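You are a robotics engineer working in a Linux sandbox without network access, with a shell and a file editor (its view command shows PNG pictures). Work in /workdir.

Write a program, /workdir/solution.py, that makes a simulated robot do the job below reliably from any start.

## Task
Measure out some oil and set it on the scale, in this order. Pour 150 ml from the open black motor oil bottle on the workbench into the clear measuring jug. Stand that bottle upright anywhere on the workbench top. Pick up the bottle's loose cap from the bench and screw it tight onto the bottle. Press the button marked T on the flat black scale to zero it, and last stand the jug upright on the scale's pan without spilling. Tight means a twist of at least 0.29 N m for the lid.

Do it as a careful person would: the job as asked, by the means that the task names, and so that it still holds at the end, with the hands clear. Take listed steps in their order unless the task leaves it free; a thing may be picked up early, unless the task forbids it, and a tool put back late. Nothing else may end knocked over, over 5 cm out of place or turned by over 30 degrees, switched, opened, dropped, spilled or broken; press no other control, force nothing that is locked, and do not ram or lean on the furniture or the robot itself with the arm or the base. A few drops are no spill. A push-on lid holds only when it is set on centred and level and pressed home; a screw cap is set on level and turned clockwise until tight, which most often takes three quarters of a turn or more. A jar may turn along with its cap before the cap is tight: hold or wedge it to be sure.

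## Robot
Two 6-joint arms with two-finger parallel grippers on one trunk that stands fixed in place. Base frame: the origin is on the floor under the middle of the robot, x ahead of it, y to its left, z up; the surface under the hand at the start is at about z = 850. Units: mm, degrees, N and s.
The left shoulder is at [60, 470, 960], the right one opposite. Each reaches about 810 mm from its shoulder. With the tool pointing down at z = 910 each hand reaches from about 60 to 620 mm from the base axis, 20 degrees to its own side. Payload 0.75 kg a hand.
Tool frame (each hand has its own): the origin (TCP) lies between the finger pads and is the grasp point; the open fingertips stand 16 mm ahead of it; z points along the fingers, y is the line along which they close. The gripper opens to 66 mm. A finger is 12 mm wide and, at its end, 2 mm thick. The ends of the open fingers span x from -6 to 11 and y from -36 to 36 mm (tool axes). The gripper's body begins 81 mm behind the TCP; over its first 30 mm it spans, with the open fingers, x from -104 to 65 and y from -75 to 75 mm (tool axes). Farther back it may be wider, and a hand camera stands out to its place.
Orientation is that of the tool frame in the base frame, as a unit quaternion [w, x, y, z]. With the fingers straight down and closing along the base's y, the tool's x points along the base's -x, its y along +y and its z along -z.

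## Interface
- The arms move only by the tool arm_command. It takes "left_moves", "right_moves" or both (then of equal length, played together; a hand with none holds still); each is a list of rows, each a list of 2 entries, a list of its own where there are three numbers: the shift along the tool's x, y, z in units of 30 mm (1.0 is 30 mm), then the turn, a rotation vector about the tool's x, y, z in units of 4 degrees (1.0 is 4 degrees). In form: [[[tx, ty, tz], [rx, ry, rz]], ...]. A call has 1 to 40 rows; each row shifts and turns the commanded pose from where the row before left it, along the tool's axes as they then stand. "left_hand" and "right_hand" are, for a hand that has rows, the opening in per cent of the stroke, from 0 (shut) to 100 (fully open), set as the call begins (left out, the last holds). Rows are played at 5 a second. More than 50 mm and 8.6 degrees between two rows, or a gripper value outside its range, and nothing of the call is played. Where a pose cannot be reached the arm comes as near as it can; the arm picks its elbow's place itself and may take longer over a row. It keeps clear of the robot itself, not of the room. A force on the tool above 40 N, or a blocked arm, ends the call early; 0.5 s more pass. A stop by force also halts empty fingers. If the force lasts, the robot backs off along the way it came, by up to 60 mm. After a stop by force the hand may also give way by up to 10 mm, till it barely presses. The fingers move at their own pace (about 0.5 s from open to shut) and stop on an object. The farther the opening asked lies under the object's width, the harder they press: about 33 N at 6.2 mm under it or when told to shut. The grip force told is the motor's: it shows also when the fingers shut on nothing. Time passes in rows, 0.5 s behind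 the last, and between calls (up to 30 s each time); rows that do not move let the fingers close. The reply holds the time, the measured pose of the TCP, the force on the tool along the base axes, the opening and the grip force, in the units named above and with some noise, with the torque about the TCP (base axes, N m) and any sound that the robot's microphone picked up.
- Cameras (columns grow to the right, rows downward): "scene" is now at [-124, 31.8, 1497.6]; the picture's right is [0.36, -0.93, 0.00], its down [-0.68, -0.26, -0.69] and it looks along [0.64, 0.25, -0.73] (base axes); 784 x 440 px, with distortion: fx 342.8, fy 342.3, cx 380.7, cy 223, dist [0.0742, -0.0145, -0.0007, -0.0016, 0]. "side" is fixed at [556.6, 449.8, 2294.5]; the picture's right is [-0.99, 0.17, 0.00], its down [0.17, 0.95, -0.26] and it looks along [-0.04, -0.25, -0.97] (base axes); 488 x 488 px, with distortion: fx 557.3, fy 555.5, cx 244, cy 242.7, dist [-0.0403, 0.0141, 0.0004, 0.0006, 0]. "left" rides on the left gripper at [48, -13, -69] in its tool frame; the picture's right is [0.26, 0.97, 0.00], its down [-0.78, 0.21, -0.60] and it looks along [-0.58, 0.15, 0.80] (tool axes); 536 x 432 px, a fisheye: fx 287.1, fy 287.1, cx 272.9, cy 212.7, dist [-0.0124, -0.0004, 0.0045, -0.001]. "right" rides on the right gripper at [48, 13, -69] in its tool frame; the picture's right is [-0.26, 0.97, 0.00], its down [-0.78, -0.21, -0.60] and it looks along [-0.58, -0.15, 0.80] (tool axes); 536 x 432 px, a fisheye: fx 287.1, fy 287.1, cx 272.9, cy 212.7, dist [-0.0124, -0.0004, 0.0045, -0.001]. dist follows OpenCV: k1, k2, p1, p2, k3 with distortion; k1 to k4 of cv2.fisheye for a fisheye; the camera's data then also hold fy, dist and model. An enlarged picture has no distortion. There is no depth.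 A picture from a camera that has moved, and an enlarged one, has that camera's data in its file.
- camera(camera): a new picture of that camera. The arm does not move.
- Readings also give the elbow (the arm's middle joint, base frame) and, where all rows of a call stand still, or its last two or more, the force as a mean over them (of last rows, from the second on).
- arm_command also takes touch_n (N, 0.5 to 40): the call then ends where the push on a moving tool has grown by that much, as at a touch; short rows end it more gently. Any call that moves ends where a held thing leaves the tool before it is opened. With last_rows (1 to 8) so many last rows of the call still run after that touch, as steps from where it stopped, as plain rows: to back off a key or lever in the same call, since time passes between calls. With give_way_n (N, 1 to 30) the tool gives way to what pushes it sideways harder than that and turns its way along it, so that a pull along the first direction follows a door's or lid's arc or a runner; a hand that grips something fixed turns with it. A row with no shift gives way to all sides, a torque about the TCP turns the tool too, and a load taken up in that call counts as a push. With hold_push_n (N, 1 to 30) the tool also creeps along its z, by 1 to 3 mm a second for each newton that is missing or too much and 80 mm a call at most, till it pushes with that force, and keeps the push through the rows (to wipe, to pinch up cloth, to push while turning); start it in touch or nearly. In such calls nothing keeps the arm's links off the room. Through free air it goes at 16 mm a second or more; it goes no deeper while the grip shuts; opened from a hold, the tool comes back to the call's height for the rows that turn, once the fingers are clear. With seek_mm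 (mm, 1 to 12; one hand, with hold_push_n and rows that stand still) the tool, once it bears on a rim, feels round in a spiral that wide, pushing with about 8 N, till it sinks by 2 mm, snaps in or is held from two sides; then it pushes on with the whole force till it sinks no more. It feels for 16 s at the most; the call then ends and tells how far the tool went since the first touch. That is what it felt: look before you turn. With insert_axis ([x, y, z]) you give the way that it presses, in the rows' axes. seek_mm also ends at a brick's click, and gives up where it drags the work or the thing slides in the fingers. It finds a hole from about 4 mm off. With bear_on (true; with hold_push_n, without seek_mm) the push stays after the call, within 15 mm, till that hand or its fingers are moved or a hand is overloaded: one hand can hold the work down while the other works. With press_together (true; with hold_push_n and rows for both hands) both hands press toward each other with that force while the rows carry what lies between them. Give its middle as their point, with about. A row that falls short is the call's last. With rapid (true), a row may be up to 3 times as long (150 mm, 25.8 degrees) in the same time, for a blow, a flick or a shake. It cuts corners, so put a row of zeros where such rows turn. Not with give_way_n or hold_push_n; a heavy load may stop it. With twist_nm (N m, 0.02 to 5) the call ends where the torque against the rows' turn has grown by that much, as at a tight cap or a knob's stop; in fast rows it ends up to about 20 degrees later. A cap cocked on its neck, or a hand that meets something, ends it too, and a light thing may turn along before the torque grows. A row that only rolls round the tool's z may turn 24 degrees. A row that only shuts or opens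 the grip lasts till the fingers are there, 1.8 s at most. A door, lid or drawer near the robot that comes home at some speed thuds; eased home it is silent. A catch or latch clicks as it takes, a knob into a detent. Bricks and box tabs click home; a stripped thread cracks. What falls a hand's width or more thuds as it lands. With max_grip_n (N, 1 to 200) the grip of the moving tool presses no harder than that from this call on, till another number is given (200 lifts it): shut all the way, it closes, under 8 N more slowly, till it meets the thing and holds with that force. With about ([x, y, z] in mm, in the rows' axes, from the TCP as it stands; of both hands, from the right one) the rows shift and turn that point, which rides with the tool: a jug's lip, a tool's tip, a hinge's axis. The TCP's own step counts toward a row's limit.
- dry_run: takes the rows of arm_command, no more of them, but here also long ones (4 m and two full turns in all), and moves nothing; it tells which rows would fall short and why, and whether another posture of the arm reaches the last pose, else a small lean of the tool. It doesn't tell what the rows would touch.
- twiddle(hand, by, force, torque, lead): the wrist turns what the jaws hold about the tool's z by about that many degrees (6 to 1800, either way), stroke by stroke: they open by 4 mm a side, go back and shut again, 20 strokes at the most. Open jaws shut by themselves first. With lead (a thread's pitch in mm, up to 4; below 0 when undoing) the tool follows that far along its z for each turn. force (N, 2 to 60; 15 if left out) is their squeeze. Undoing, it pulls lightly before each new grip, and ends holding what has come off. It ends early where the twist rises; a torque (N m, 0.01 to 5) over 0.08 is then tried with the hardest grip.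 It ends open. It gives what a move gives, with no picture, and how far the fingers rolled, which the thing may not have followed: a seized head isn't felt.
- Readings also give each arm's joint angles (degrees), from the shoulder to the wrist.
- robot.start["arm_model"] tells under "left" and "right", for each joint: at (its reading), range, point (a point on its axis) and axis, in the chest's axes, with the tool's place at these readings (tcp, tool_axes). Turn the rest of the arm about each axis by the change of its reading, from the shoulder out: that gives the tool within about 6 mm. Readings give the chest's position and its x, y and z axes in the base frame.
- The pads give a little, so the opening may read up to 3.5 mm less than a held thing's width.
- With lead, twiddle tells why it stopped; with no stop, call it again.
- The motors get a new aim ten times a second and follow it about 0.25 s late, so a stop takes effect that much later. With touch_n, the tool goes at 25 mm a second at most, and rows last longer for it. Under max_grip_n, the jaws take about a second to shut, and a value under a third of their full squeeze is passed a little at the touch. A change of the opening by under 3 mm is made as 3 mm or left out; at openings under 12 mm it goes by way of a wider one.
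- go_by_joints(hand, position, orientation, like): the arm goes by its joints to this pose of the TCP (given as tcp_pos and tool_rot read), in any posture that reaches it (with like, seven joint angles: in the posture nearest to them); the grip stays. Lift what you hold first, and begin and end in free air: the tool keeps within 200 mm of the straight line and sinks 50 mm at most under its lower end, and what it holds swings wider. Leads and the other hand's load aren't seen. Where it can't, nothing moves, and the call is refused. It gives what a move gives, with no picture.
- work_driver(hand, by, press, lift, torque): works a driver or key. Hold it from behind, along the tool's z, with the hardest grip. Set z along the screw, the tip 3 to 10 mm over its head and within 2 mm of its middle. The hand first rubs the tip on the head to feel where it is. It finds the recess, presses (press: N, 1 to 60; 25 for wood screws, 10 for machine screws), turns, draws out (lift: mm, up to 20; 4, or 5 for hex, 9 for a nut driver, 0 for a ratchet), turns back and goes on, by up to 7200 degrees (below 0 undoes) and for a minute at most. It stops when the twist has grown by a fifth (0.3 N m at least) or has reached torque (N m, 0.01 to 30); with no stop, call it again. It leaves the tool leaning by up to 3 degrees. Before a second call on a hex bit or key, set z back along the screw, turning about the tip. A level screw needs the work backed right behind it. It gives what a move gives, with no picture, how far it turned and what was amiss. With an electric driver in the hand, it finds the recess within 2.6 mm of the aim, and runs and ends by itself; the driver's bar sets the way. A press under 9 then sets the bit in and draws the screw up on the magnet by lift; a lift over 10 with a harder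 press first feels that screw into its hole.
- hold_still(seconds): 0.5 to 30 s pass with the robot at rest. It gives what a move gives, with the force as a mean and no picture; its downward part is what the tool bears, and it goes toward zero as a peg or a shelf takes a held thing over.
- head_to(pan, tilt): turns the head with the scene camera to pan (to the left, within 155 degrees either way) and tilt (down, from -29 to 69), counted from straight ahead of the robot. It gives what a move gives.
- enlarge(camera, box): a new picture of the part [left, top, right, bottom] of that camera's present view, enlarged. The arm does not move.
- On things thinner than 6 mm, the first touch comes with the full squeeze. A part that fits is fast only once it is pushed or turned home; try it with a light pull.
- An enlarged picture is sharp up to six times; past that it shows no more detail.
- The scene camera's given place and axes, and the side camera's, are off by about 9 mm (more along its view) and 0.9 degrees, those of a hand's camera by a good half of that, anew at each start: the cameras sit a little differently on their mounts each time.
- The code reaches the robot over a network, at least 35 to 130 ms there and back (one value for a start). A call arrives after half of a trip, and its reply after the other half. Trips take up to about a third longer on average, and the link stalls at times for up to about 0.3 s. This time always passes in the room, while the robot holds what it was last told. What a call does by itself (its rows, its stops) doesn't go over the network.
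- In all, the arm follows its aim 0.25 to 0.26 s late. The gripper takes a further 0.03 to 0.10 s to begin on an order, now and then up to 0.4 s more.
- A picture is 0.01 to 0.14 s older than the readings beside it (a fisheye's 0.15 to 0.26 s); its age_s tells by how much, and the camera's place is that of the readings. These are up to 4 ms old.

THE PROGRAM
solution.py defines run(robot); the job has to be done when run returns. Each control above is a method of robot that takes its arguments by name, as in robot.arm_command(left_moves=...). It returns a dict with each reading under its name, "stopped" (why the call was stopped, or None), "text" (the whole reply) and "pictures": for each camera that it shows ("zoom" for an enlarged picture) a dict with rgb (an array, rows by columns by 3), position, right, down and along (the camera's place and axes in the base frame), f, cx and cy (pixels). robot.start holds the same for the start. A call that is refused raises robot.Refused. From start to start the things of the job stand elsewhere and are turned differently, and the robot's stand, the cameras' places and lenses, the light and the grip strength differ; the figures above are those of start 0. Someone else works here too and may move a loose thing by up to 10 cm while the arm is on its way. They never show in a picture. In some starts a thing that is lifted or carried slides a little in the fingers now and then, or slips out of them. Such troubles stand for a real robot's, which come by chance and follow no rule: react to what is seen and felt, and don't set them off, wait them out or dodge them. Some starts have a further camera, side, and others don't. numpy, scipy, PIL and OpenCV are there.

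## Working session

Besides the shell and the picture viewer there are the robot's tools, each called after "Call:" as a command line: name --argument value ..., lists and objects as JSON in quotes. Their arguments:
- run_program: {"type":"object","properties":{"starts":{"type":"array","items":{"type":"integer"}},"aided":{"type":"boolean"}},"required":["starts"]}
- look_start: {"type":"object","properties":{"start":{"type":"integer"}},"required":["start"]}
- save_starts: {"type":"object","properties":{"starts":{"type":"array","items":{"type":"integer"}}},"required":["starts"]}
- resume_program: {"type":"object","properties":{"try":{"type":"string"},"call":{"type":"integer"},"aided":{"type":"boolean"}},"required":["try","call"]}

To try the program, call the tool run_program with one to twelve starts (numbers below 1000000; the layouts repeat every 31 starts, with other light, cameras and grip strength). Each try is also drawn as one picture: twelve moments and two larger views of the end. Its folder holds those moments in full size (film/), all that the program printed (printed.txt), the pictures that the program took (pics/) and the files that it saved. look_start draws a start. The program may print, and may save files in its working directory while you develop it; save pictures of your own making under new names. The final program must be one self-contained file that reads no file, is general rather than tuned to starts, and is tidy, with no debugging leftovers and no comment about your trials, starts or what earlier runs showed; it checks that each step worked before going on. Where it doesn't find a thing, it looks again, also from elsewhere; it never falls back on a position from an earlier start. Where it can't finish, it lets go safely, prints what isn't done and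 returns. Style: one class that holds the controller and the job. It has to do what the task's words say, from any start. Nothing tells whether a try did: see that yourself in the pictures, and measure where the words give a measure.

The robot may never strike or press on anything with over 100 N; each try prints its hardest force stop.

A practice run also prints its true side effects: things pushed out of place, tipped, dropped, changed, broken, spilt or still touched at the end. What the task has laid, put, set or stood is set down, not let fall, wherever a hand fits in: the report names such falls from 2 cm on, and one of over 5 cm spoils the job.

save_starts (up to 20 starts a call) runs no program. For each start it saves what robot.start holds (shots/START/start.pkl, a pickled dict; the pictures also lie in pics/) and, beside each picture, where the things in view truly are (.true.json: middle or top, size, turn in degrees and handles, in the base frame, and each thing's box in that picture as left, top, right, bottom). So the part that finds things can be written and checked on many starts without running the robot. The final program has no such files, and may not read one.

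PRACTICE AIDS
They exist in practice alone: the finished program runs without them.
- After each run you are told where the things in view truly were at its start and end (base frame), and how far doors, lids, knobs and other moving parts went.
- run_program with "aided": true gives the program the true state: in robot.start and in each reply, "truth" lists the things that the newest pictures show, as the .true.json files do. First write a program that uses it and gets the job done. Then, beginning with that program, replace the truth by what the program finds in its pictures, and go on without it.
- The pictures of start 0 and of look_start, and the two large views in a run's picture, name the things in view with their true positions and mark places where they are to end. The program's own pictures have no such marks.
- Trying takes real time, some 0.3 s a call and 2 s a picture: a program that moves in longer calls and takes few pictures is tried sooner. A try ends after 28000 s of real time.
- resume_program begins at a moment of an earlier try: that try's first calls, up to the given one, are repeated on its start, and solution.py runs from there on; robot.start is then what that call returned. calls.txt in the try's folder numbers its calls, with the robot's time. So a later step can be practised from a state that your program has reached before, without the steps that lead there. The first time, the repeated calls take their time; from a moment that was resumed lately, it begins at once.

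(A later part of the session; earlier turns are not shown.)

View /workdir/view/a.png

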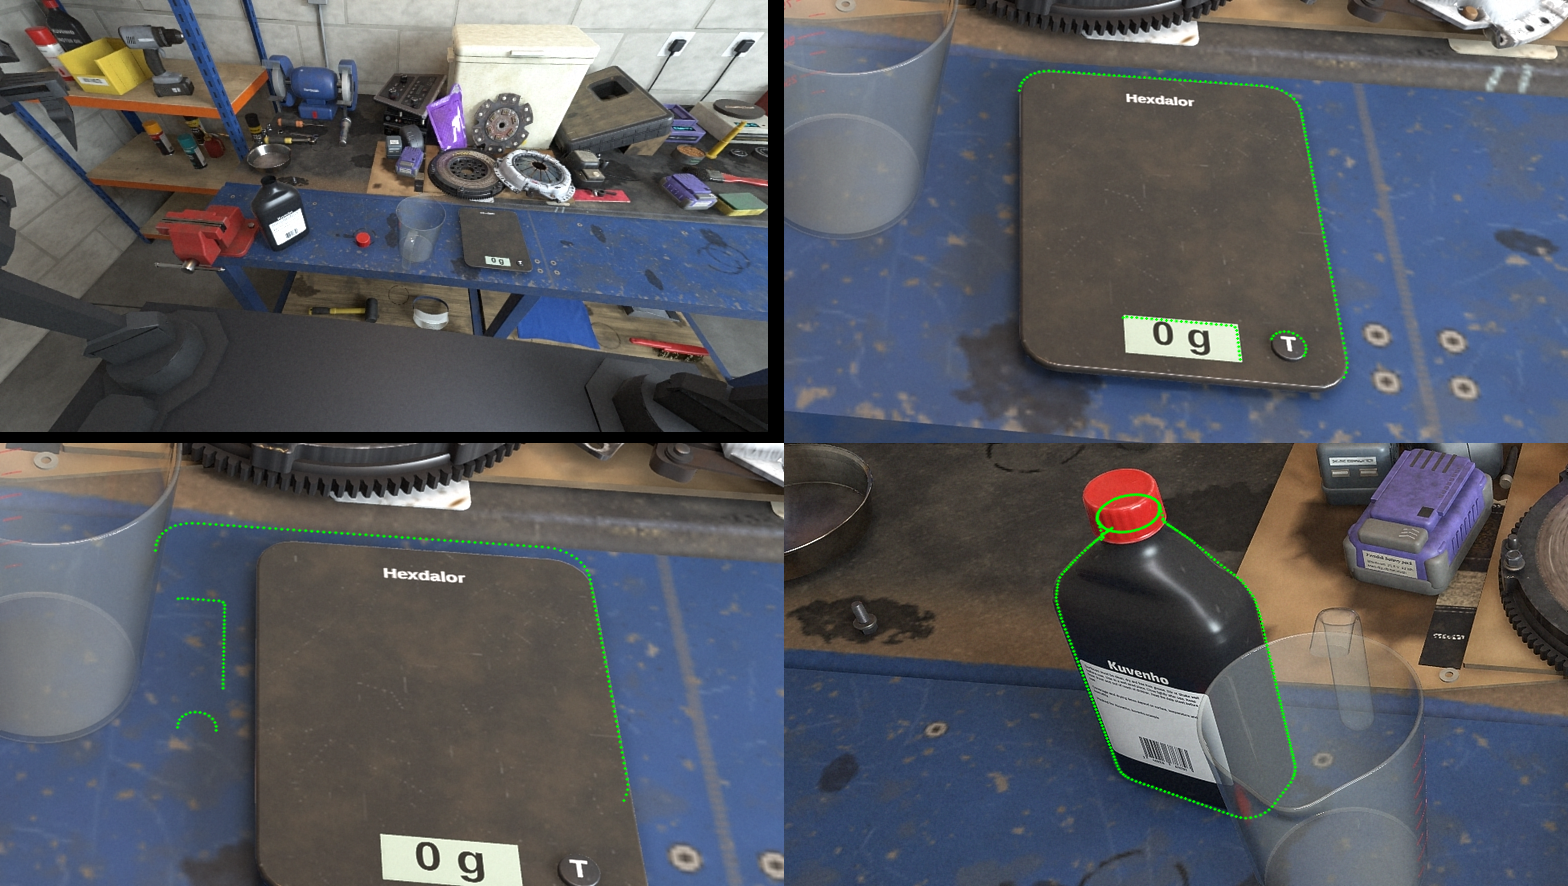

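```bash
cd /workdir; ls src dev | head -120; wc -l src/*.py; cat src/10_head.py src/20_geom.py
```

```text
dev:
a1.py
a2.py
a3.py
a4.py
a5.py
a6.py
b.sh
base.py
e1.py
e10.py
e11.py
e12.py
e13.py
e14.py
e2.py
e3.py
e4.py
e5.py
e6.py
e7.py
e8.py
e9.py
f1.py
f2.py
full.py
harness.py
lib.py
mk.sh
mont.py
o.sh
p1.py
p10.py
p2.py
p3.py
p4.py
p5.py
p6.py
p7.py
p8.py
p9.py
r.sh
reg.py
s.sh
sb.py
shape.py
sj.py
summ.py
t_kin.py
t_search.py
v1.py
v10.py
v11.py
v12.py
v13.py
v14.py
v15.py
v16.py
v2.py
v3.py
v4.py
v5.py
v6.py
v7.py
v8.py
v9.py

src:
10_head.py
20_geom.py
30_fit.py
40_things.py
45_oil.py
50_control.py
55_world.py
57_plan.py
60_handling.py
70_pour.py
75_cap.py
80_scale.py
90_job.py
   19 src/10_head.py
  360 src/20_geom.py
  161 src/30_fit.py
  151 src/40_things.py
   38 src/45_oil.py
  235 src/50_control.py
   70 src/55_world.py
  175 src/57_plan.py
  193 src/60_handling.py
  118 src/70_pour.py
   89 src/75_cap.py
   45 src/80_scale.py
   48 src/90_job.py
 1702 total
"""Pour 150 ml of oil into the jug, cap the bottle, zero the scale and stand the jug on it.

Units are mm, degrees, N and s, in the robot's base frame. The program first calibrates the head
camera, the hand cameras and the arms' joints against each other on the bench's paint. After that
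it finds each thing by fitting its outline in enlarged pictures, and looks again before it grips.
"""
import functools
import itertools

import cv2
import numpy as np
from scipy.optimize import least_squares
from scipy.spatial.transform import Rotation

HANDS = ("left", "right")
JOINTS = [0, 1, 3, 4, 5, 6]
UP = np.array([0.0, 0.0, 1.0])
STILL = [[0.0, 0.0, 0.0], [0.0, 0.0, 0.0]]
BENCH_Z = 850.0


# ---------------------------------------------------------------- geometry

def unit(v):
    v = np.asarray(v, float)
    return v / (np.linalg.norm(v, axis=-1, keepdims=True) + 1e-12)


def wrap(angle):
    return (angle + 180.0) % 360.0 - 180.0


def bearing(v):
    return float(np.degrees(np.arctan2(v[1], v[0])))


def level(heading):
    """The level unit vector with this heading."""
    a = np.radians(heading)
    return np.stack([np.cos(a), np.sin(a), np.zeros_like(a)], -1)


def at_height(point, z):
    return np.array([point[0], point[1], z], float)


def turn(vector):
    """The rotation matrix of a rotation vector in degrees."""
    return cv2.Rodrigues(np.radians(np.asarray(vector, float)))[0]


def turn_vector(matrix):
    return np.degrees(Rotation.from_matrix(matrix).as_rotvec())


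def tool_axes(heading, lean=0.0, roll=0.0):
    """Tool axes: fingers down, leaned toward the heading (90 is level), then rolled."""
    return turn([0, 0, heading]) @ turn([0, 180 - lean, 0]) @ turn([0, 0, roll])


def placed(pose, points):
    """Base-frame points of points that are given in a pose's own axes."""
    return pose[0] + points @ pose[1].T


def local(pose, points):
    return (points - pose[0]) @ pose[1]


def compose(pose, inner):
    return placed(pose, inner[0]), pose[1] @ inner[1]


def relative(pose, other):
    return local(pose, other[0]), pose[1].T @ other[1]


def nudged(pose, change):
    """The pose after a shift and a turn along its own axes."""
    return compose(pose, (change[:3], turn(change[3:])))


def raised(pose, height):
    return pose[0] + UP * height, pose[1]


def inverse(pose):
    return -pose[0] @ pose[1], pose[1].T


def heading_of(pose):
    return bearing(pose[1][:, 0])


def tilt_of(pose):
    return float(np.degrees(np.arccos(np.clip(pose[1][2, 2], -1, 1))))


def standing(place, yaw=0.0, z=BENCH_Z):
    return at_height(place, z), turn([0, 0, yaw])


def blend(a, b, share):
    """The pose that lies this share of the way from pose a to pose b."""
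    return a[0] + (b[0] - a[0]) * share, a[1] @ turn(turn_vector(a[1].T @ b[1]) * share)


def gap(a, b):
    """Distance and angle between two poses."""
    return np.linalg.norm(b[0] - a[0]), np.linalg.norm(turn_vector(a[1].T @ b[1]))


# ---------------------------------------------------------------- cameras

def camera_of(picture):
    u, _, v = np.linalg.svd(np.array([picture[k] for k in ("right", "down", "along")], float).T)
    return {"p": np.array(picture["position"], float), "R": u @ v, "rgb": picture["rgb"],
            "f": np.array([picture["f"], picture.get("fy", picture["f"])], float),
            "c": np.array([picture["cx"], picture["cy"]], float),
            "fisheye": picture.get("model") == "fisheye", "dist": picture.get("dist")}


def shifted(cam, change):
    """The camera after a shift and a turn along the base axes."""
    return dict(cam, p=cam["p"] + change[:3], R=turn(change[3:6]) @ cam["R"])


def to_pixels(cam, d):
    k = cam["dist"]
    if cam["fisheye"]:
        r = np.hypot(d[..., 0], d[..., 1]) + 1e-12
        t = np.arctan2(r, d[..., 2])
        m = d[..., :2] * (t * np.polyval([k[3], k[2], k[1], k[0], 1], t * t) / r)[..., None]
    else:
        m = d[..., :2] / np.maximum(d[..., 2:], 1e-3)
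        if k is not None:
            x, y = m[..., 0], m[..., 1]
            r2 = np.minimum(x * x + y * y, 3.5)
            g = np.polyval([k[4], k[1], k[0], 1], r2)
            m = np.stack([x * g + 2 * k[2] * x * y + k[3] * (r2 + 2 * x * x),
                          y * g + k[2] * (r2 + 2 * y * y) + 2 * k[3] * x * y], -1)
    return m * cam["f"] + cam["c"]


def project(cam, points):
    return to_pixels(cam, (np.asarray(points, float) - cam["p"]) @ cam["R"])


def rays(cam, pixels):
    """The lines of sight of pixels, as unit vectors in the base frame."""
    pixels = np.asarray(pixels, float)
    m = (pixels - cam["c"]) / cam["f"]
    if cam["fisheye"]:
        k = cam["dist"]
        r = t = np.linalg.norm(m, axis=-1, keepdims=True) + 1e-12
        for _ in range(6):
            t = r / np.polyval([k[3], k[2], k[1], k[0], 1], t * t)
        d = np.concatenate([m * np.sin(t) / r, np.cos(t)], -1)
    else:
        d = np.concatenate([m, np.ones_like(m[..., :1])], -1)
        for _ in range(0 if cam["dist"] is None else 12):
            d[..., :2] += 0.85 * (pixels - to_pixels(cam, d)) / cam["f"]
    return unit(d) @ cam["R"].T


def meet_level(origin, directions, z):
    return origin + directions * ((z - origin[2]) / directions[..., 2])[..., None]


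def on_level(cam, pixels, z):
    return meet_level(cam["p"], rays(cam, pixels), z)


def in_view(cam, pixels, margin=2):
    rows, columns = cam["rgb"].shape[:2]
    u, v = pixels[..., 0], pixels[..., 1]
    return (u > margin) & (u < columns - 1 - margin) & (v > margin) & (v < rows - 1 - margin)


def blur(image, sigma):
    return cv2.GaussianBlur(np.asarray(image, np.float32), (0, 0), sigma)


def disc(size):
    return cv2.getStructuringElement(cv2.MORPH_ELLIPSE, (size, size))


def level_grid(x_range, y_range, z, step=1.0):
    """Points of a level plane, laid out as seen from above with x up and y to the left."""
    xs = np.arange(x_range[1], x_range[0], -step)
    ys = np.arange(y_range[1], y_range[0], -step)
    return np.stack([*np.meshgrid(xs, ys, indexing="ij"), np.full((len(xs), len(ys)), z)], -1)


def grid_points(grid, cells):
    """The points of a level grid at (column, row) cells."""
    cells = np.asarray(cells, float)
    return (grid[0, 0] + cells[..., :1] * (grid[0, 1] - grid[0, 0])
            + cells[..., 1:] * (grid[1, 0] - grid[0, 0]))


def drape(cams, grid):
    """What the cameras show at a grid of points, and where any of them shows something."""
    image = np.zeros(grid.shape, np.float32)
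    seen = np.zeros(grid.shape[:2], bool)
    for cam in cams:
        uv = project(cam, grid).astype(np.float32)
        inside = in_view(cam, uv) & ((grid - cam["p"]) @ cam["R"][:, 2] > 0)
        part = cv2.remap(cam["rgb"].astype(np.float32), uv[..., 0], uv[..., 1], cv2.INTER_LINEAR)
        both = inside & seen
        if both.sum() > 500:
            part *= image[both].mean(0) / part[both].mean(0)
        image[inside & ~seen] = part[inside & ~seen]
        seen |= inside
    return image, seen


# ---------------------------------------------------------------- arm kinematics

def arm_of(start, hand):
    """Link lengths, joint senses and ranges of one arm, from the robot's own model."""
    model = start["arm_model"][hand]
    points = np.array(model["point"], float) + start["chest position"]
    shoulder, elbow, wrist = points[1], points[3], points[5]
    sense = float(np.sign(model["axis"][0][2]))
    upper = elbow - shoulder
    ahead = level(sense * model["at"][0])
    return {"shoulder": shoulder, "upper": np.linalg.norm(upper),
            "fore": np.linalg.norm(wrist - elbow),
            "tool": np.linalg.norm(np.array(model["tcp"]) + start["chest position"] - wrist),
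            "crank": np.degrees(np.arctan2(upper @ ahead, upper[2])) - model["at"][1],
            "sense": np.array([sense, 1, 1, sense, 1, sense]),
            "range": np.array(model["range"], float)[JOINTS]}


def arm_chain(arm, joints):
    """Elbow, wrist, TCP and tool axes at these joint angles."""
    q = joints * arm["sense"]
    base = turn([0, 0, q[0]])
    elbow = arm["shoulder"] + (base @ turn([0, q[1] + arm["crank"], 0]))[:, 2] * arm["upper"]
    fore = base @ turn([0, q[1] + q[2] - 90, 0])
    wrist = elbow + fore[:, 0] * arm["fore"]
    axes = fore @ turn([q[3], 0, 0]) @ turn([0, q[4], 0]) @ turn([q[5], 0, 0]) @ turn([0, 90, 0])
    return elbow, wrist, wrist + axes[:, 2] * arm["tool"], axes


def arm_joints(arm, pose, like=None):
    """The joint angles for a pose, with the wrist posture nearest to like; None if too far."""
    reach = pose[0] - pose[1][:, 2] * arm["tool"] - arm["shoulder"]
    span, a, b = np.linalg.norm(reach), arm["upper"], arm["fore"]
    if not 60 < span < a + b - 1:
        return None
    rise = np.degrees(np.arctan2(reach[2], np.hypot(reach[0], reach[1])))
    upper = rise + np.degrees(np.arccos((a * a + span * span - b * b) / (2 * a * span)))
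    fore = rise - np.degrees(np.arccos((b * b + span * span - a * a) / (2 * b * span)))
    shoulder = 90 - upper - arm["crank"]
    m = (turn([0, 0, bearing(reach)]) @ turn([0, -fore, 0])).T @ pose[1] @ turn([0, -90, 0])
    twist, bend, roll = np.degrees([np.arctan2(m[1, 0], -m[2, 0]),
                                    np.arccos(np.clip(m[0, 0], -1, 1)),
                                    np.arctan2(m[0, 1], m[0, 2])])
    first = [bearing(reach), shoulder, 90 - fore - shoulder]
    options = [np.array(first + wrist) * arm["sense"]
               for wrist in ([twist, bend, roll], [wrap(twist + 180), -bend, wrap(roll + 180)])]
    return min(options, key=lambda q: abs(q[3] - (0 if like is None else like[3])))


def joint_room(arm, joints):
    """How many degrees the joint that is nearest to its end still has."""
    if joints is None:
        return -90.0
    return float(min((joints - arm["range"][:, 0]).min(), (arm["range"][:, 1] - joints).min()))


def arm_foot(arm, errors):
    """The true pose of the arm's foot, as a shift and a turn of the base frame."""
    rotation = turn([errors[9], errors[10], 0])
    return arm["shoulder"] + errors[6:9] - rotation @ arm["shoulder"], rotation


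def corrected(arm, joints, errors, pose):
    """Where a pose that rides on the tool truly is, given where it is read."""
    read = arm_chain(arm, joints)[2:]
    true = compose(arm_foot(arm, errors), arm_chain(arm, joints + errors[:6])[2:])
    return compose(true, relative(read, pose))


def hand_camera(arm, joints, errors, cam):
    """A hand camera with the errors of the arm and of its mount taken out."""
    axes = arm_chain(arm, joints)[3]
    mounted = cam["p"] + axes @ errors[11:14], turn(axes @ errors[14:17]) @ cam["R"]
    p, rotation = corrected(arm, joints, errors, mounted)
    return dict(cam, p=p, R=rotation)


# ---------------------------------------------------------------- matching the bench's paint

def blueness(image):
    return np.log(image[..., 2] + 8.0) - np.log(image[..., 0] + 8.0)


def paint_pattern(image, seen):
    """The chips and scratches of the blue paint, evened out, and where the paint is."""
    blue = blueness(blur(image, 1.0))
    typical = np.percentile(blue[seen], 85) if seen.any() else 1.0
    paint = ((blue > max(0.3 * typical, 0.08)) & seen).astype(np.uint8)
    paint = cv2.morphologyEx(paint, cv2.MORPH_OPEN, disc(5))
    paint = cv2.morphologyEx(paint, cv2.MORPH_CLOSE, disc(21)) & seen.astype(np.uint8)
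    paint = cv2.erode(paint, disc(7)).astype(np.float32)
    red = np.log(image[..., 0] + 8.0) * paint
    detail = paint * (blur(red, 1.5) / (blur(paint, 1.5) + 1e-3)
                      - blur(red, 6) / (blur(paint, 6) + 1e-3))
    spread = np.sqrt(blur(detail ** 2, 15) / (blur(paint, 15) + 1e-3)) + 0.004
    return np.clip(detail / spread, -2, 3.5), paint


def peak_offset(before, at, after):
    return 0.5 * (before - after) / (before - 2 * at + after - 1e-9)


def match_patches(chart, pattern, paint, search, half=24):
    """Rows of (column, row) in the pattern and (column, row) of the same patch in the chart."""
    found = []
    padded = cv2.copyMakeBorder(chart, search, search, search, search, cv2.BORDER_CONSTANT)
    size = 2 * half + 1
    energy = np.sqrt(np.maximum(cv2.boxFilter(padded ** 2, -1, (size, size)), 0.5)) * size
    for r in range(half, chart.shape[0] - half, half):
        for c in range(half, chart.shape[1] - half, half):
            window = np.s_[r - half:r + half + 1, c - half:c + half + 1]
            if paint[window].mean() < 0.7:
                continue
            area = padded[r - half:r + half + 1 + 2 * search, c - half:c + half + 1 + 2 * search]
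            score = cv2.matchTemplate(area, pattern[window], cv2.TM_CCORR)
            score /= np.linalg.norm(pattern[window]) + 1e-6
            score /= energy[r:r + 2 * search + 1, c:c + 2 * search + 1]
            i, j = np.unravel_index(score.argmax(), score.shape)
            if score[i, j] > 0.35 and 0 < min(i, j) and max(i, j) < 2 * search:
                found.append([c, r, c + j - search + peak_offset(*score[i, j - 1:j + 2]),
                              r + i - search + peak_offset(*score[i - 1:i + 2, j])])
    return np.array(found).reshape(-1, 4)


def bench_misfit(cam, sights, targets):
    return (meet_level(cam["p"], sights @ cam["R"].T, BENCH_Z) - targets)[:, :2].ravel()


def register(cam, grid, chart):
    """Match a hand picture to the chart: sights in the camera's axes and their bench points."""
    change = np.zeros(6)
    for search, slack in ((60, 12.0), (12, 2.0), (5, 0.7)):
        moved = shifted(cam, change)
        pairs = match_patches(chart, *paint_pattern(*drape([moved], grid)), search)
        if len(pairs) < 10:
            return None
        moves = pairs[:, 2:] - pairs[:, :2]
        apart = np.linalg.norm(pairs[:, None, :2] - pairs[None, :, :2], axis=-1)
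        agree = np.linalg.norm(moves[:, None] - moves[None], axis=-1) < 3 + 0.1 * apart
        pairs = pairs[agree[(agree & (apart < 150)).sum(1).argmax()]]
        sights = unit(grid_points(grid, pairs[:, :2]) - moved["p"]) @ moved["R"]
        targets = grid_points(grid, pairs[:, 2:])
        for scale in (slack, slack / 3):
            fit = least_squares(lambda x: np.r_[bench_misfit(shifted(cam, x), sights, targets),
                                                x / [25, 25, 25, 8, 8, 8]],
                                change, loss="cauchy", f_scale=max(scale, 0.7), max_nfev=25)
            change = fit.x
    good = np.linalg.norm(fit.fun[:-6].reshape(-1, 2), axis=1) < 1.5
    if good.sum() < 15 or good.mean() < 0.6:
        return None
    keep = np.flatnonzero(good)
    keep = keep[np.linspace(0, len(keep) - 1, min(len(keep), 60)).astype(int)]
    return sights[keep], targets[keep]


def match_weights(cam, sights, targets):
    """Weights of one picture's matches, which share a little play in the arm's pose."""
    play = np.diag([0.25, 0.25, 0.25, 0.04, 0.04, 0.04])
    base = bench_misfit(cam, sights, targets)
    shared = np.array([bench_misfit(shifted(cam, x), sights, targets) - base for x in play]).T
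    values, vectors = np.linalg.eigh(shared @ shared.T + 0.4 ** 2 * np.eye(len(base)))
    return (vectors / np.sqrt(values)).T
```

```bash
cd /workdir; cat src/30_fit.py src/40_things.py
```

```text
# ---------------------------------------------------------------- fitting outlines

def mesh_edges(grid):
    """Convex edges of a mesh of rings: middles, vectors and the normals of the two faces."""
    after = np.roll(grid, -1, 1)
    normals = unit(np.cross(after[:-1] - grid[1:], after[1:] - grid[:-1]))
    centres = (grid[:-1] + grid[1:] + after[:-1] + after[1:]) / 4
    kinds = [(grid[:-1], grid[1:], np.roll(normals, 1, 1), normals,
              centres - np.roll(centres, 1, 1)),
             (grid[1:-1], after[1:-1], normals[:-1], normals[1:], centres[1:] - centres[:-1])]
    edges = [np.stack([(a + b) / 2, b - a, n, m], -2)[((m - n) * step).sum(-1) > 1e-6]
             for a, b, n, m, step in kinds]
    return np.concatenate(edges)


def finer(table, step):
    """A table of rows that begin with a radius and a height, filled in to this spacing."""
    table = np.array(table, float)
    parts = [np.linspace(a, b, int(np.hypot(*(b - a)[:2]) / step) + 1, endpoint=False)
             for a, b in zip(table[:-1], table[1:])]
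    return np.concatenate(parts + [table[-1:]])


def rounded(table, count=72, step=3.0):
    """Rings from rows of half length, height, half width and corner radius, from the bottom up."""
    around = level(np.r_[0, np.arange(0.5, 360), 360])
    rings = []
    for length, z, width, corner in finer(table, step):
        ring = np.sign(around.round(9)) * [length - corner, width - corner, 0] + corner * around
        way = np.r_[0, np.cumsum(np.linalg.norm(np.diff(ring, axis=0), axis=1))]
        marks = np.linspace(0, way[-1], count, endpoint=False)
        rings.append(np.stack([np.interp(marks, way, v) for v in ring.T], -1) + z * UP)
    return np.array(rings)


def lathe(profile, count=72, step=3.0):
    """The rings of a round thing with this profile of radii and heights."""
    return rounded([(r, z, r, r) for r, z in profile], count, step)


def outline(edges, eye):
    """Points, outward normals and lengths of the line where a mesh turns away from the eye."""
    sight = unit(eye - edges[:, 0])
    a, b = (edges[:, 2] * sight).sum(1), (edges[:, 3] * sight).sum(1)
    on = a * b < 0
    edges, sight = edges[on], sight[on]
    normals = unit(np.abs(b[on, None]) * edges[:, 2] + np.abs(a[on, None]) * edges[:, 3])
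    lengths = np.abs((np.cross(normals, sight) * edges[:, 1]).sum(1))
    keep = lengths > 0.2
    return edges[keep, 0], normals[keep], lengths[keep]


def sample(image, uv):
    uv = np.asarray(uv, np.float32)
    flat = uv.reshape(-1, uv.shape[-2], 2)
    values = cv2.remap(image, flat[..., 0], flat[..., 1], cv2.INTER_LINEAR,
                       borderMode=cv2.BORDER_REPLICATE)
    return values.reshape(uv.shape[:-1] + image.shape[2:])


def seen_outline(cam, edges, pose):
    """The outline within a picture: own points, pixels, normals, pixels a mm and lengths."""
    points, normals, lengths = outline(edges, local(pose, cam["p"]))
    uv = project(cam, placed(pose, points))
    along = np.cross(normals, unit(points - local(pose, cam["p"])))
    tangents = project(cam, placed(pose, points + 0.1 * along)) - uv
    outward = project(cam, placed(pose, points + 0.1 * normals)) - uv
    across = unit(tangents[:, ::-1] * [1, -1])
    scale = (across * outward).sum(1) * 10
    inside = in_view(cam, uv, 4)
    return [v[inside] for v in (points, uv, across * np.sign(scale)[:, None], np.abs(scale),
                                lengths)]


def find_edges(image, uv, across, reach, strength):
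    """How many pixels outward the best edge lies from each point, and how strong it is."""
    steps = np.linspace(-1, 1, 2 * int(np.max(reach, initial=2)) + 9)
    offsets = steps * (np.reshape(reach, (-1, 1)) + 1.5)
    spots = uv[:, None] + offsets[..., None] * across[:, None]
    sideways = across[:, None, ::-1] * [1, -1]
    rise = sum(sample(image, spots + side + across[:, None])
               - sample(image, spots + side - across[:, None])
               for side in (-1.5 * sideways, 0, 1.5 * sideways)) / 3
    power = strength(rise)
    peaks = (power[:, 1:-1] >= power[:, :-2]) & (power[:, 1:-1] > power[:, 2:])
    rated = power[:, 1:-1] * peaks * np.exp(-1.2 * steps[1:-1] ** 2)
    rows, best = np.arange(len(uv)), rated.argmax(1) + 1
    fine = peak_offset(power[rows, best - 1], power[rows, best], power[rows, best + 1])
    shift = offsets[rows, best] + np.clip(fine, -1, 1) * (offsets[:, 1] - offsets[:, 0])
    return shift, power[rows, best] * (rated.max(1, initial=0) > 0)


def fit_outline(cams, thing, pose, spread, reaches=(8, 4, 2, 1.2)):
    """Fit a thing's pose to its edges in pictures; also gives the share of outline that fits."""
    images = [thing["image"](cam["rgb"]) for cam in cams]
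    spread, change, share = np.array(spread, float), np.zeros(6), 0.0
    free = np.flatnonzero(spread > 0)
    for reach in reaches:
        now, slopes, misses, weights = nudged(pose, change), [], [], []
        for cam, image in zip(cams, images):
            points, uv, across, scale, lengths = seen_outline(cam, thing["edges"], now)
            if len(uv) < 8:
                continue
            shift, power = find_edges(image, uv, across, reach * scale, thing["strength"])
            moves = [project(cam, placed(nudged(pose, change + 0.1 * step), points)) - uv
                     for step in np.eye(6)[free]]
            slopes.append(10 * (np.array(moves) * across).sum(-1).T / scale[:, None])
            misses.append(shift / scale)
            weights.append(np.c_[lengths, np.clip(power, 0, 1)])
        if not slopes:
            return pose, 0.0
        slopes, misses, (lengths, trust) = (np.concatenate(slopes), np.concatenate(misses),
                                            np.concatenate(weights).T)
        step = np.zeros(len(free))
        for width in reach * np.array([1.0, 0.6, 0.4, 0.3, 0.25, 0.25]):
            w = lengths * trust / (1 + ((misses - slopes @ step) / width) ** 2) ** 2 / 2
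            step = np.linalg.solve((slopes.T * w) @ slopes + np.diag(spread[free] ** -2),
                                   (slopes.T * w) @ misses - change[free] / spread[free] ** 2)
        change[free] += step
        share = np.average(trust * (np.abs(misses - slopes @ step) < 0.7), weights=lengths)
    return nudged(pose, change), float(share)


def edge_directions(image, faint):
    """Each pixel's edge direction at twice its angle, with a length that nears 1 on clear edges."""
    du, dv = (cv2.Sobel(image, cv2.CV_32F, *order, scale=0.25).reshape(*image.shape[:2], -1)
              for order in ((1, 0), (0, 1)))
    field = np.stack([(du * du - dv * dv).sum(-1), (2 * du * dv).sum(-1)], -1)
    return field / ((du * du + dv * dv).sum(-1) + faint ** 2)[..., None]


def search(cam, thing, x_range, y_range, step, count, z=BENCH_Z):
    """The best separate standing poses in an area, by how their outlines lie along edges."""
    grid = level_grid(x_range, y_range, z, step)
    field = edge_directions(thing["image"](cam["rgb"]), thing["faint"])
    per_mm = cam["f"][0] / np.linalg.norm(grid.mean((0, 1)) - cam["p"])
    field = blur(field, max(0.4 * step * per_mm, 0.6))
    found = []
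    for rows in np.array_split(grid, 1 + int(np.ptp(x_range) / 110), 0):
        for block in np.array_split(rows, 1 + int(np.ptp(y_range) / 110), 1):
            spots = block.reshape(-1, 3)
            middle = spots.mean(0)
            for yaw in np.arange(0, thing["period"], 2 * step):
                pose = standing(middle, yaw, z)
                points, uv, across, _, lengths = seen_outline(cam, thing["edges"], pose)
                if len(uv) < 20:
                    continue
                way = np.cumsum(lengths)
                pick = np.searchsorted(way, np.linspace(0, 0.999, 150) * way[-1])
                points, uv, (u, v) = placed(pose, points[pick]), uv[pick], across[pick].T
                slopes = np.array([project(cam, points + axis) - uv for axis in np.eye(3)[:2]])
                values = sample(field, uv + np.tensordot((spots - middle)[:, :2], slopes, 1))
                scores = values.reshape(len(spots), -1) @ np.c_[u * u - v * v, 2 * u * v].ravel()
                found.append((scores.max(), spots[scores.argmax()], yaw))
    best = []
    for _, spot, yaw in sorted(found, key=lambda entry: -entry[0]):
        if len(best) < count and all(np.linalg.norm(spot - other[0]) > 30 for other in best):
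            best.append(standing(spot, yaw, z))
    return best


# ---------------------------------------------------------------- the things

def redness(rgb):
    rgb = blur(rgb, 0.8)
    return ((rgb[..., 0] - rgb[..., 1:].max(-1)) / (rgb.max(-1) + 25))[..., None]


def log_colours(rgb):
    return blur(np.log(rgb + 20.0), 0.8)


def contrast(full):
    return lambda rise: np.linalg.norm(rise, axis=-1) / full


def jug_edges():
    """A tapered beaker with its spout toward -x and a flat hook of a handle toward +x."""
    wall = lathe([(0.1, 0), (48, 0), (48.8, 1.5), (JUG_RADIUS, JUG_HEIGHT),
                  (JUG_RADIUS - 1.5, JUG_HEIGHT), (JUG_RADIUS - 1.7, JUG_HEIGHT - 3)], 96)
    angles = np.arange(96) * 360 / 96
    spout = np.clip(1 - np.abs(angles - 180) / 36, 0, 1) ** 1.6
    rise = np.clip((wall[..., 2] - 107) / (JUG_HEIGHT - 107), 0, 1) ** 2
    wall += 14.3 * (spout * rise)[..., None] * level(angles)
    path = np.insert(finer([(57, 133), (80, 132), (90, 125), (93, 112), (92, 70), (89, 34)], 3),
                     1, 0, axis=1)
    normals = np.cross([0, 1, 0], unit(np.gradient(path, axis=0)))
    around = level(np.arange(16) * 22.5)
    handle = path[:, None] + 4.5 * around[:, :1] * normals[:, None] + 11 * around * [0, 1, 0]
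    floor = lathe([(46.5, 1.5), (47, 2.5), (0.1, 2.5)], 96, 50)
    return np.concatenate([mesh_edges(part) for part in (wall, handle, floor)])


def scale_edges():
    """A flat slab with its display and its button toward -x."""
    def slab(length, width, corner, low, high, count):
        return rounded([(length, low, width, corner), (length, high, width, corner),
                        (0.1, high, 0.1, 0.1)], count, 200)

    parts = (slab(110, 85, 20, 13, PAN_Z, 240), slab(12, 30, 0.5, 17.9, PAN_Z, 64) + [-86, 0, 0],
             slab(9, 9, 9, PAN_Z, BUTTON[2], 24) + BUTTON * [1, 1, 0])
    return np.concatenate([mesh_edges(part) for part in parts])


CAP_HEIGHT, CAP_WIDTH, CAP_TIGHT_Z = 22.0, 38.4, 205.0
MOUTH_Z, MOUTH_RADIUS = 223.0, 16.6
JUG_HEIGHT, JUG_RADIUS = 145.0, 59.1
PAN_Z, PAN, BUTTON = 18.0, np.array([18.0, 0.0, 18.0]), np.array([-86.0, -55.0, 21.0])
THINGS = {
    "cap": {"edges": mesh_edges(lathe([(0.1, 0), (19.8, 0), (19.8, 1.5), (19.4, 2), (19.3, 20.3),
                                       (18, CAP_HEIGHT), (0.1, CAP_HEIGHT)], 48)),
            "image": redness, "strength": lambda rise: -rise[..., 0] / 0.12,
            "faint": 0.15, "period": 1, "enough": 0.45,
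            "solids": [(-20, 20, 20, 0, 22, 20)]},
    "bottle": {"edges": mesh_edges(rounded(
        [(0.1, 0, 0.1, 0.1), (53, 0, 24, 15), (56.5, 2, 27, 17), (58.1, 6, 28.5, 18.5),
         (58.1, 135, 28.5, 18.5), (57.7, 148, 27.8, 18.5), (54.3, 158, 26.8, 19.5),
         (43, 170, 23.7, 19.3), (30.3, 182, 22, 18), (19, 192, 18.8, 17), (16.5, 198, 16.5, 16.5),
         (16.6, 210, 16.6, 16.6), (16.2, 210, 16.2, 16.2), (16.2, 207, 16.2, 16.2)], 96)),
        "image": log_colours, "strength": contrast(0.12), "faint": 0.08, "period": 180,
        "enough": 0.58, "solids": [(-58.5, 58.5, 29, 0, 165, 15), (-45, 45, 25, 0, 182, 18),
                                   (-30, 30, 22, 0, 194, 18), (-20, 20, 20, 0, 230, 20)]},
    "jug": {"edges": jug_edges(), "image": log_colours, "strength": contrast(0.06),
            "faint": 0.04, "period": 360, "enough": 0.46,
            "solids": [(-60, 60, 60, 0, 145, 60), (-74, 0, 20, 110, 145, 15),
                       (0, 101, 12, 25, 140, 3)]},
    "scale": {"edges": scale_edges(), "image": log_colours, "strength": contrast(0.12),
              "faint": 0.08, "period": 360, "enough": 0.62,
              "solids": [(-110, 110, 85, 0, 21, 15)]}}


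# ---------------------------------------------------------------- room to move

def box_points(low, high, step=14.0):
    """Points on the faces of a box."""
    axes = [np.linspace(a, b, int(np.ceil(abs(b - a) / step)) + 1) for a, b in zip(low, high)]
    points = np.stack(np.meshgrid(*axes), -1).reshape(-1, 3)
    return points[((points == low) | (points == high)).any(1)]


def finger_points(opening):
    """Points on both fingers, in the tool's axes."""
    parts = [((-29, 6, -74), (31, 30, -45)), ((-19, 4, -45), (22, 24, -28)),
             ((-11, 2, -28), (15, 16, -8)), ((-6, 0, -8), (11, 6, 16))]
    finger = np.concatenate([box_points(*part) for part in parts]) + [0, opening / 2, 0]
    return np.concatenate([finger, finger * [1, -1, 1]])


HAND_BODY = np.concatenate([box_points(*part) for part in (
    ((-22, -76, -101), (22, 76, -74)), ((-116, -24, -139), (-38, 24, -97)),
    ((20, -30, -96), (65, 30, -69)), ((-42, -42, -235), (42, 42, -101)))])


def solid_distance(pose, solid, points):
    """Distances to an upright block: its ends in x, half width, foot, top and corner radius."""
    start, end, width, foot, top, corner = solid
    d = (np.abs(local(pose, points) - [(start + end) / 2, 0, (foot + top) / 2])
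         - [(end - start) / 2 - corner, width - corner, (top - foot) / 2])
    side = np.linalg.norm(np.maximum(d[:, :2], 0), axis=1) + np.minimum(d[:, :2].max(1), 0) - corner
    return (np.hypot(np.maximum(side, 0), np.maximum(d[:, 2], 0))
            + np.minimum(np.maximum(side, d[:, 2]), 0))


@functools.cache
def thing_points(name):
    """Points all over a thing, in its own axes."""
    points = THINGS[name]["edges"][:, 0]
    return points[np.unique((points / 12).round(), axis=0, return_index=True)[1]]


def pour_pose(way, tilt):
    """The bottle, rolled to its right by this tilt, on a way that ends with its lip over the jug."""
    jug, heading, lift = way
    axes = turn([0, 0, heading]) @ turn([tilt, 0, 0])
    heights = np.array([263, 261, 229, 188, 180]) + lift * np.array([1, 0.8, 0.45, 0.22, 0])
    lip = (jug + level(heading + 90) * np.interp(tilt, [0, 30, 55], [180, 102, 24])
           + UP * np.interp(tilt, [0, 30, 55, 80, 100], heights))
    return lip - axes @ [0, -MOUTH_RADIUS, MOUTH_Z], axes


SIDE_GRASP = np.array([-5.0, 0.0, 110.0]), tool_axes(0, 90)
FINGERTIP = np.array([2.5, 0.0, 16.0])
SAFE_Z = BENCH_Z + 295
OPEN_HAND = np.concatenate([HAND_BODY, finger_points(66)])
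HAND_WITH_BOTTLE = np.concatenate([OPEN_HAND, local(SIDE_GRASP, thing_points("bottle"))])


def neck_grasps(radial):
    """Grips on the bottle's neck, for an arm that comes along this heading in the bottle's axes."""
    return [(UP * (216 - 0.04 * lean), tool_axes(radial + aside, lean))
            for lean in (0, 15, 30, 45) for aside in (0, -30, 30, -60, 60)]


def cap_grasps(radial, leans=(0,)):
    return [(UP * (2 + level(lean) @ [16, 11, 0]), tool_axes(radial + aside, lean))
            for lean in leans for aside in sorted(range(-160, 161, 20), key=abs)]


def rim_grasps(radial):
    """Pinches on the jug's wall, well away from its handle and its spout."""
    grasps = []
    for lean, aside, side in itertools.product((0, 20, 35, 50, 62),
                                               (0, 25, -25, 50, -50, 90, -90), (1, -1)):
        around = radial + aside + 90 * side
        if 32 < abs(wrap(around)) < 135:
            depth = 12 + 0.1 * lean
            axes = turn(4 * level(around + 90)) @ tool_axes(radial + aside, lean)
            grasps.append((level(around) * (JUG_RADIUS - 0.8 - 0.07 * depth)
                           + UP * (JUG_HEIGHT - depth), axes))
    return grasps
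```

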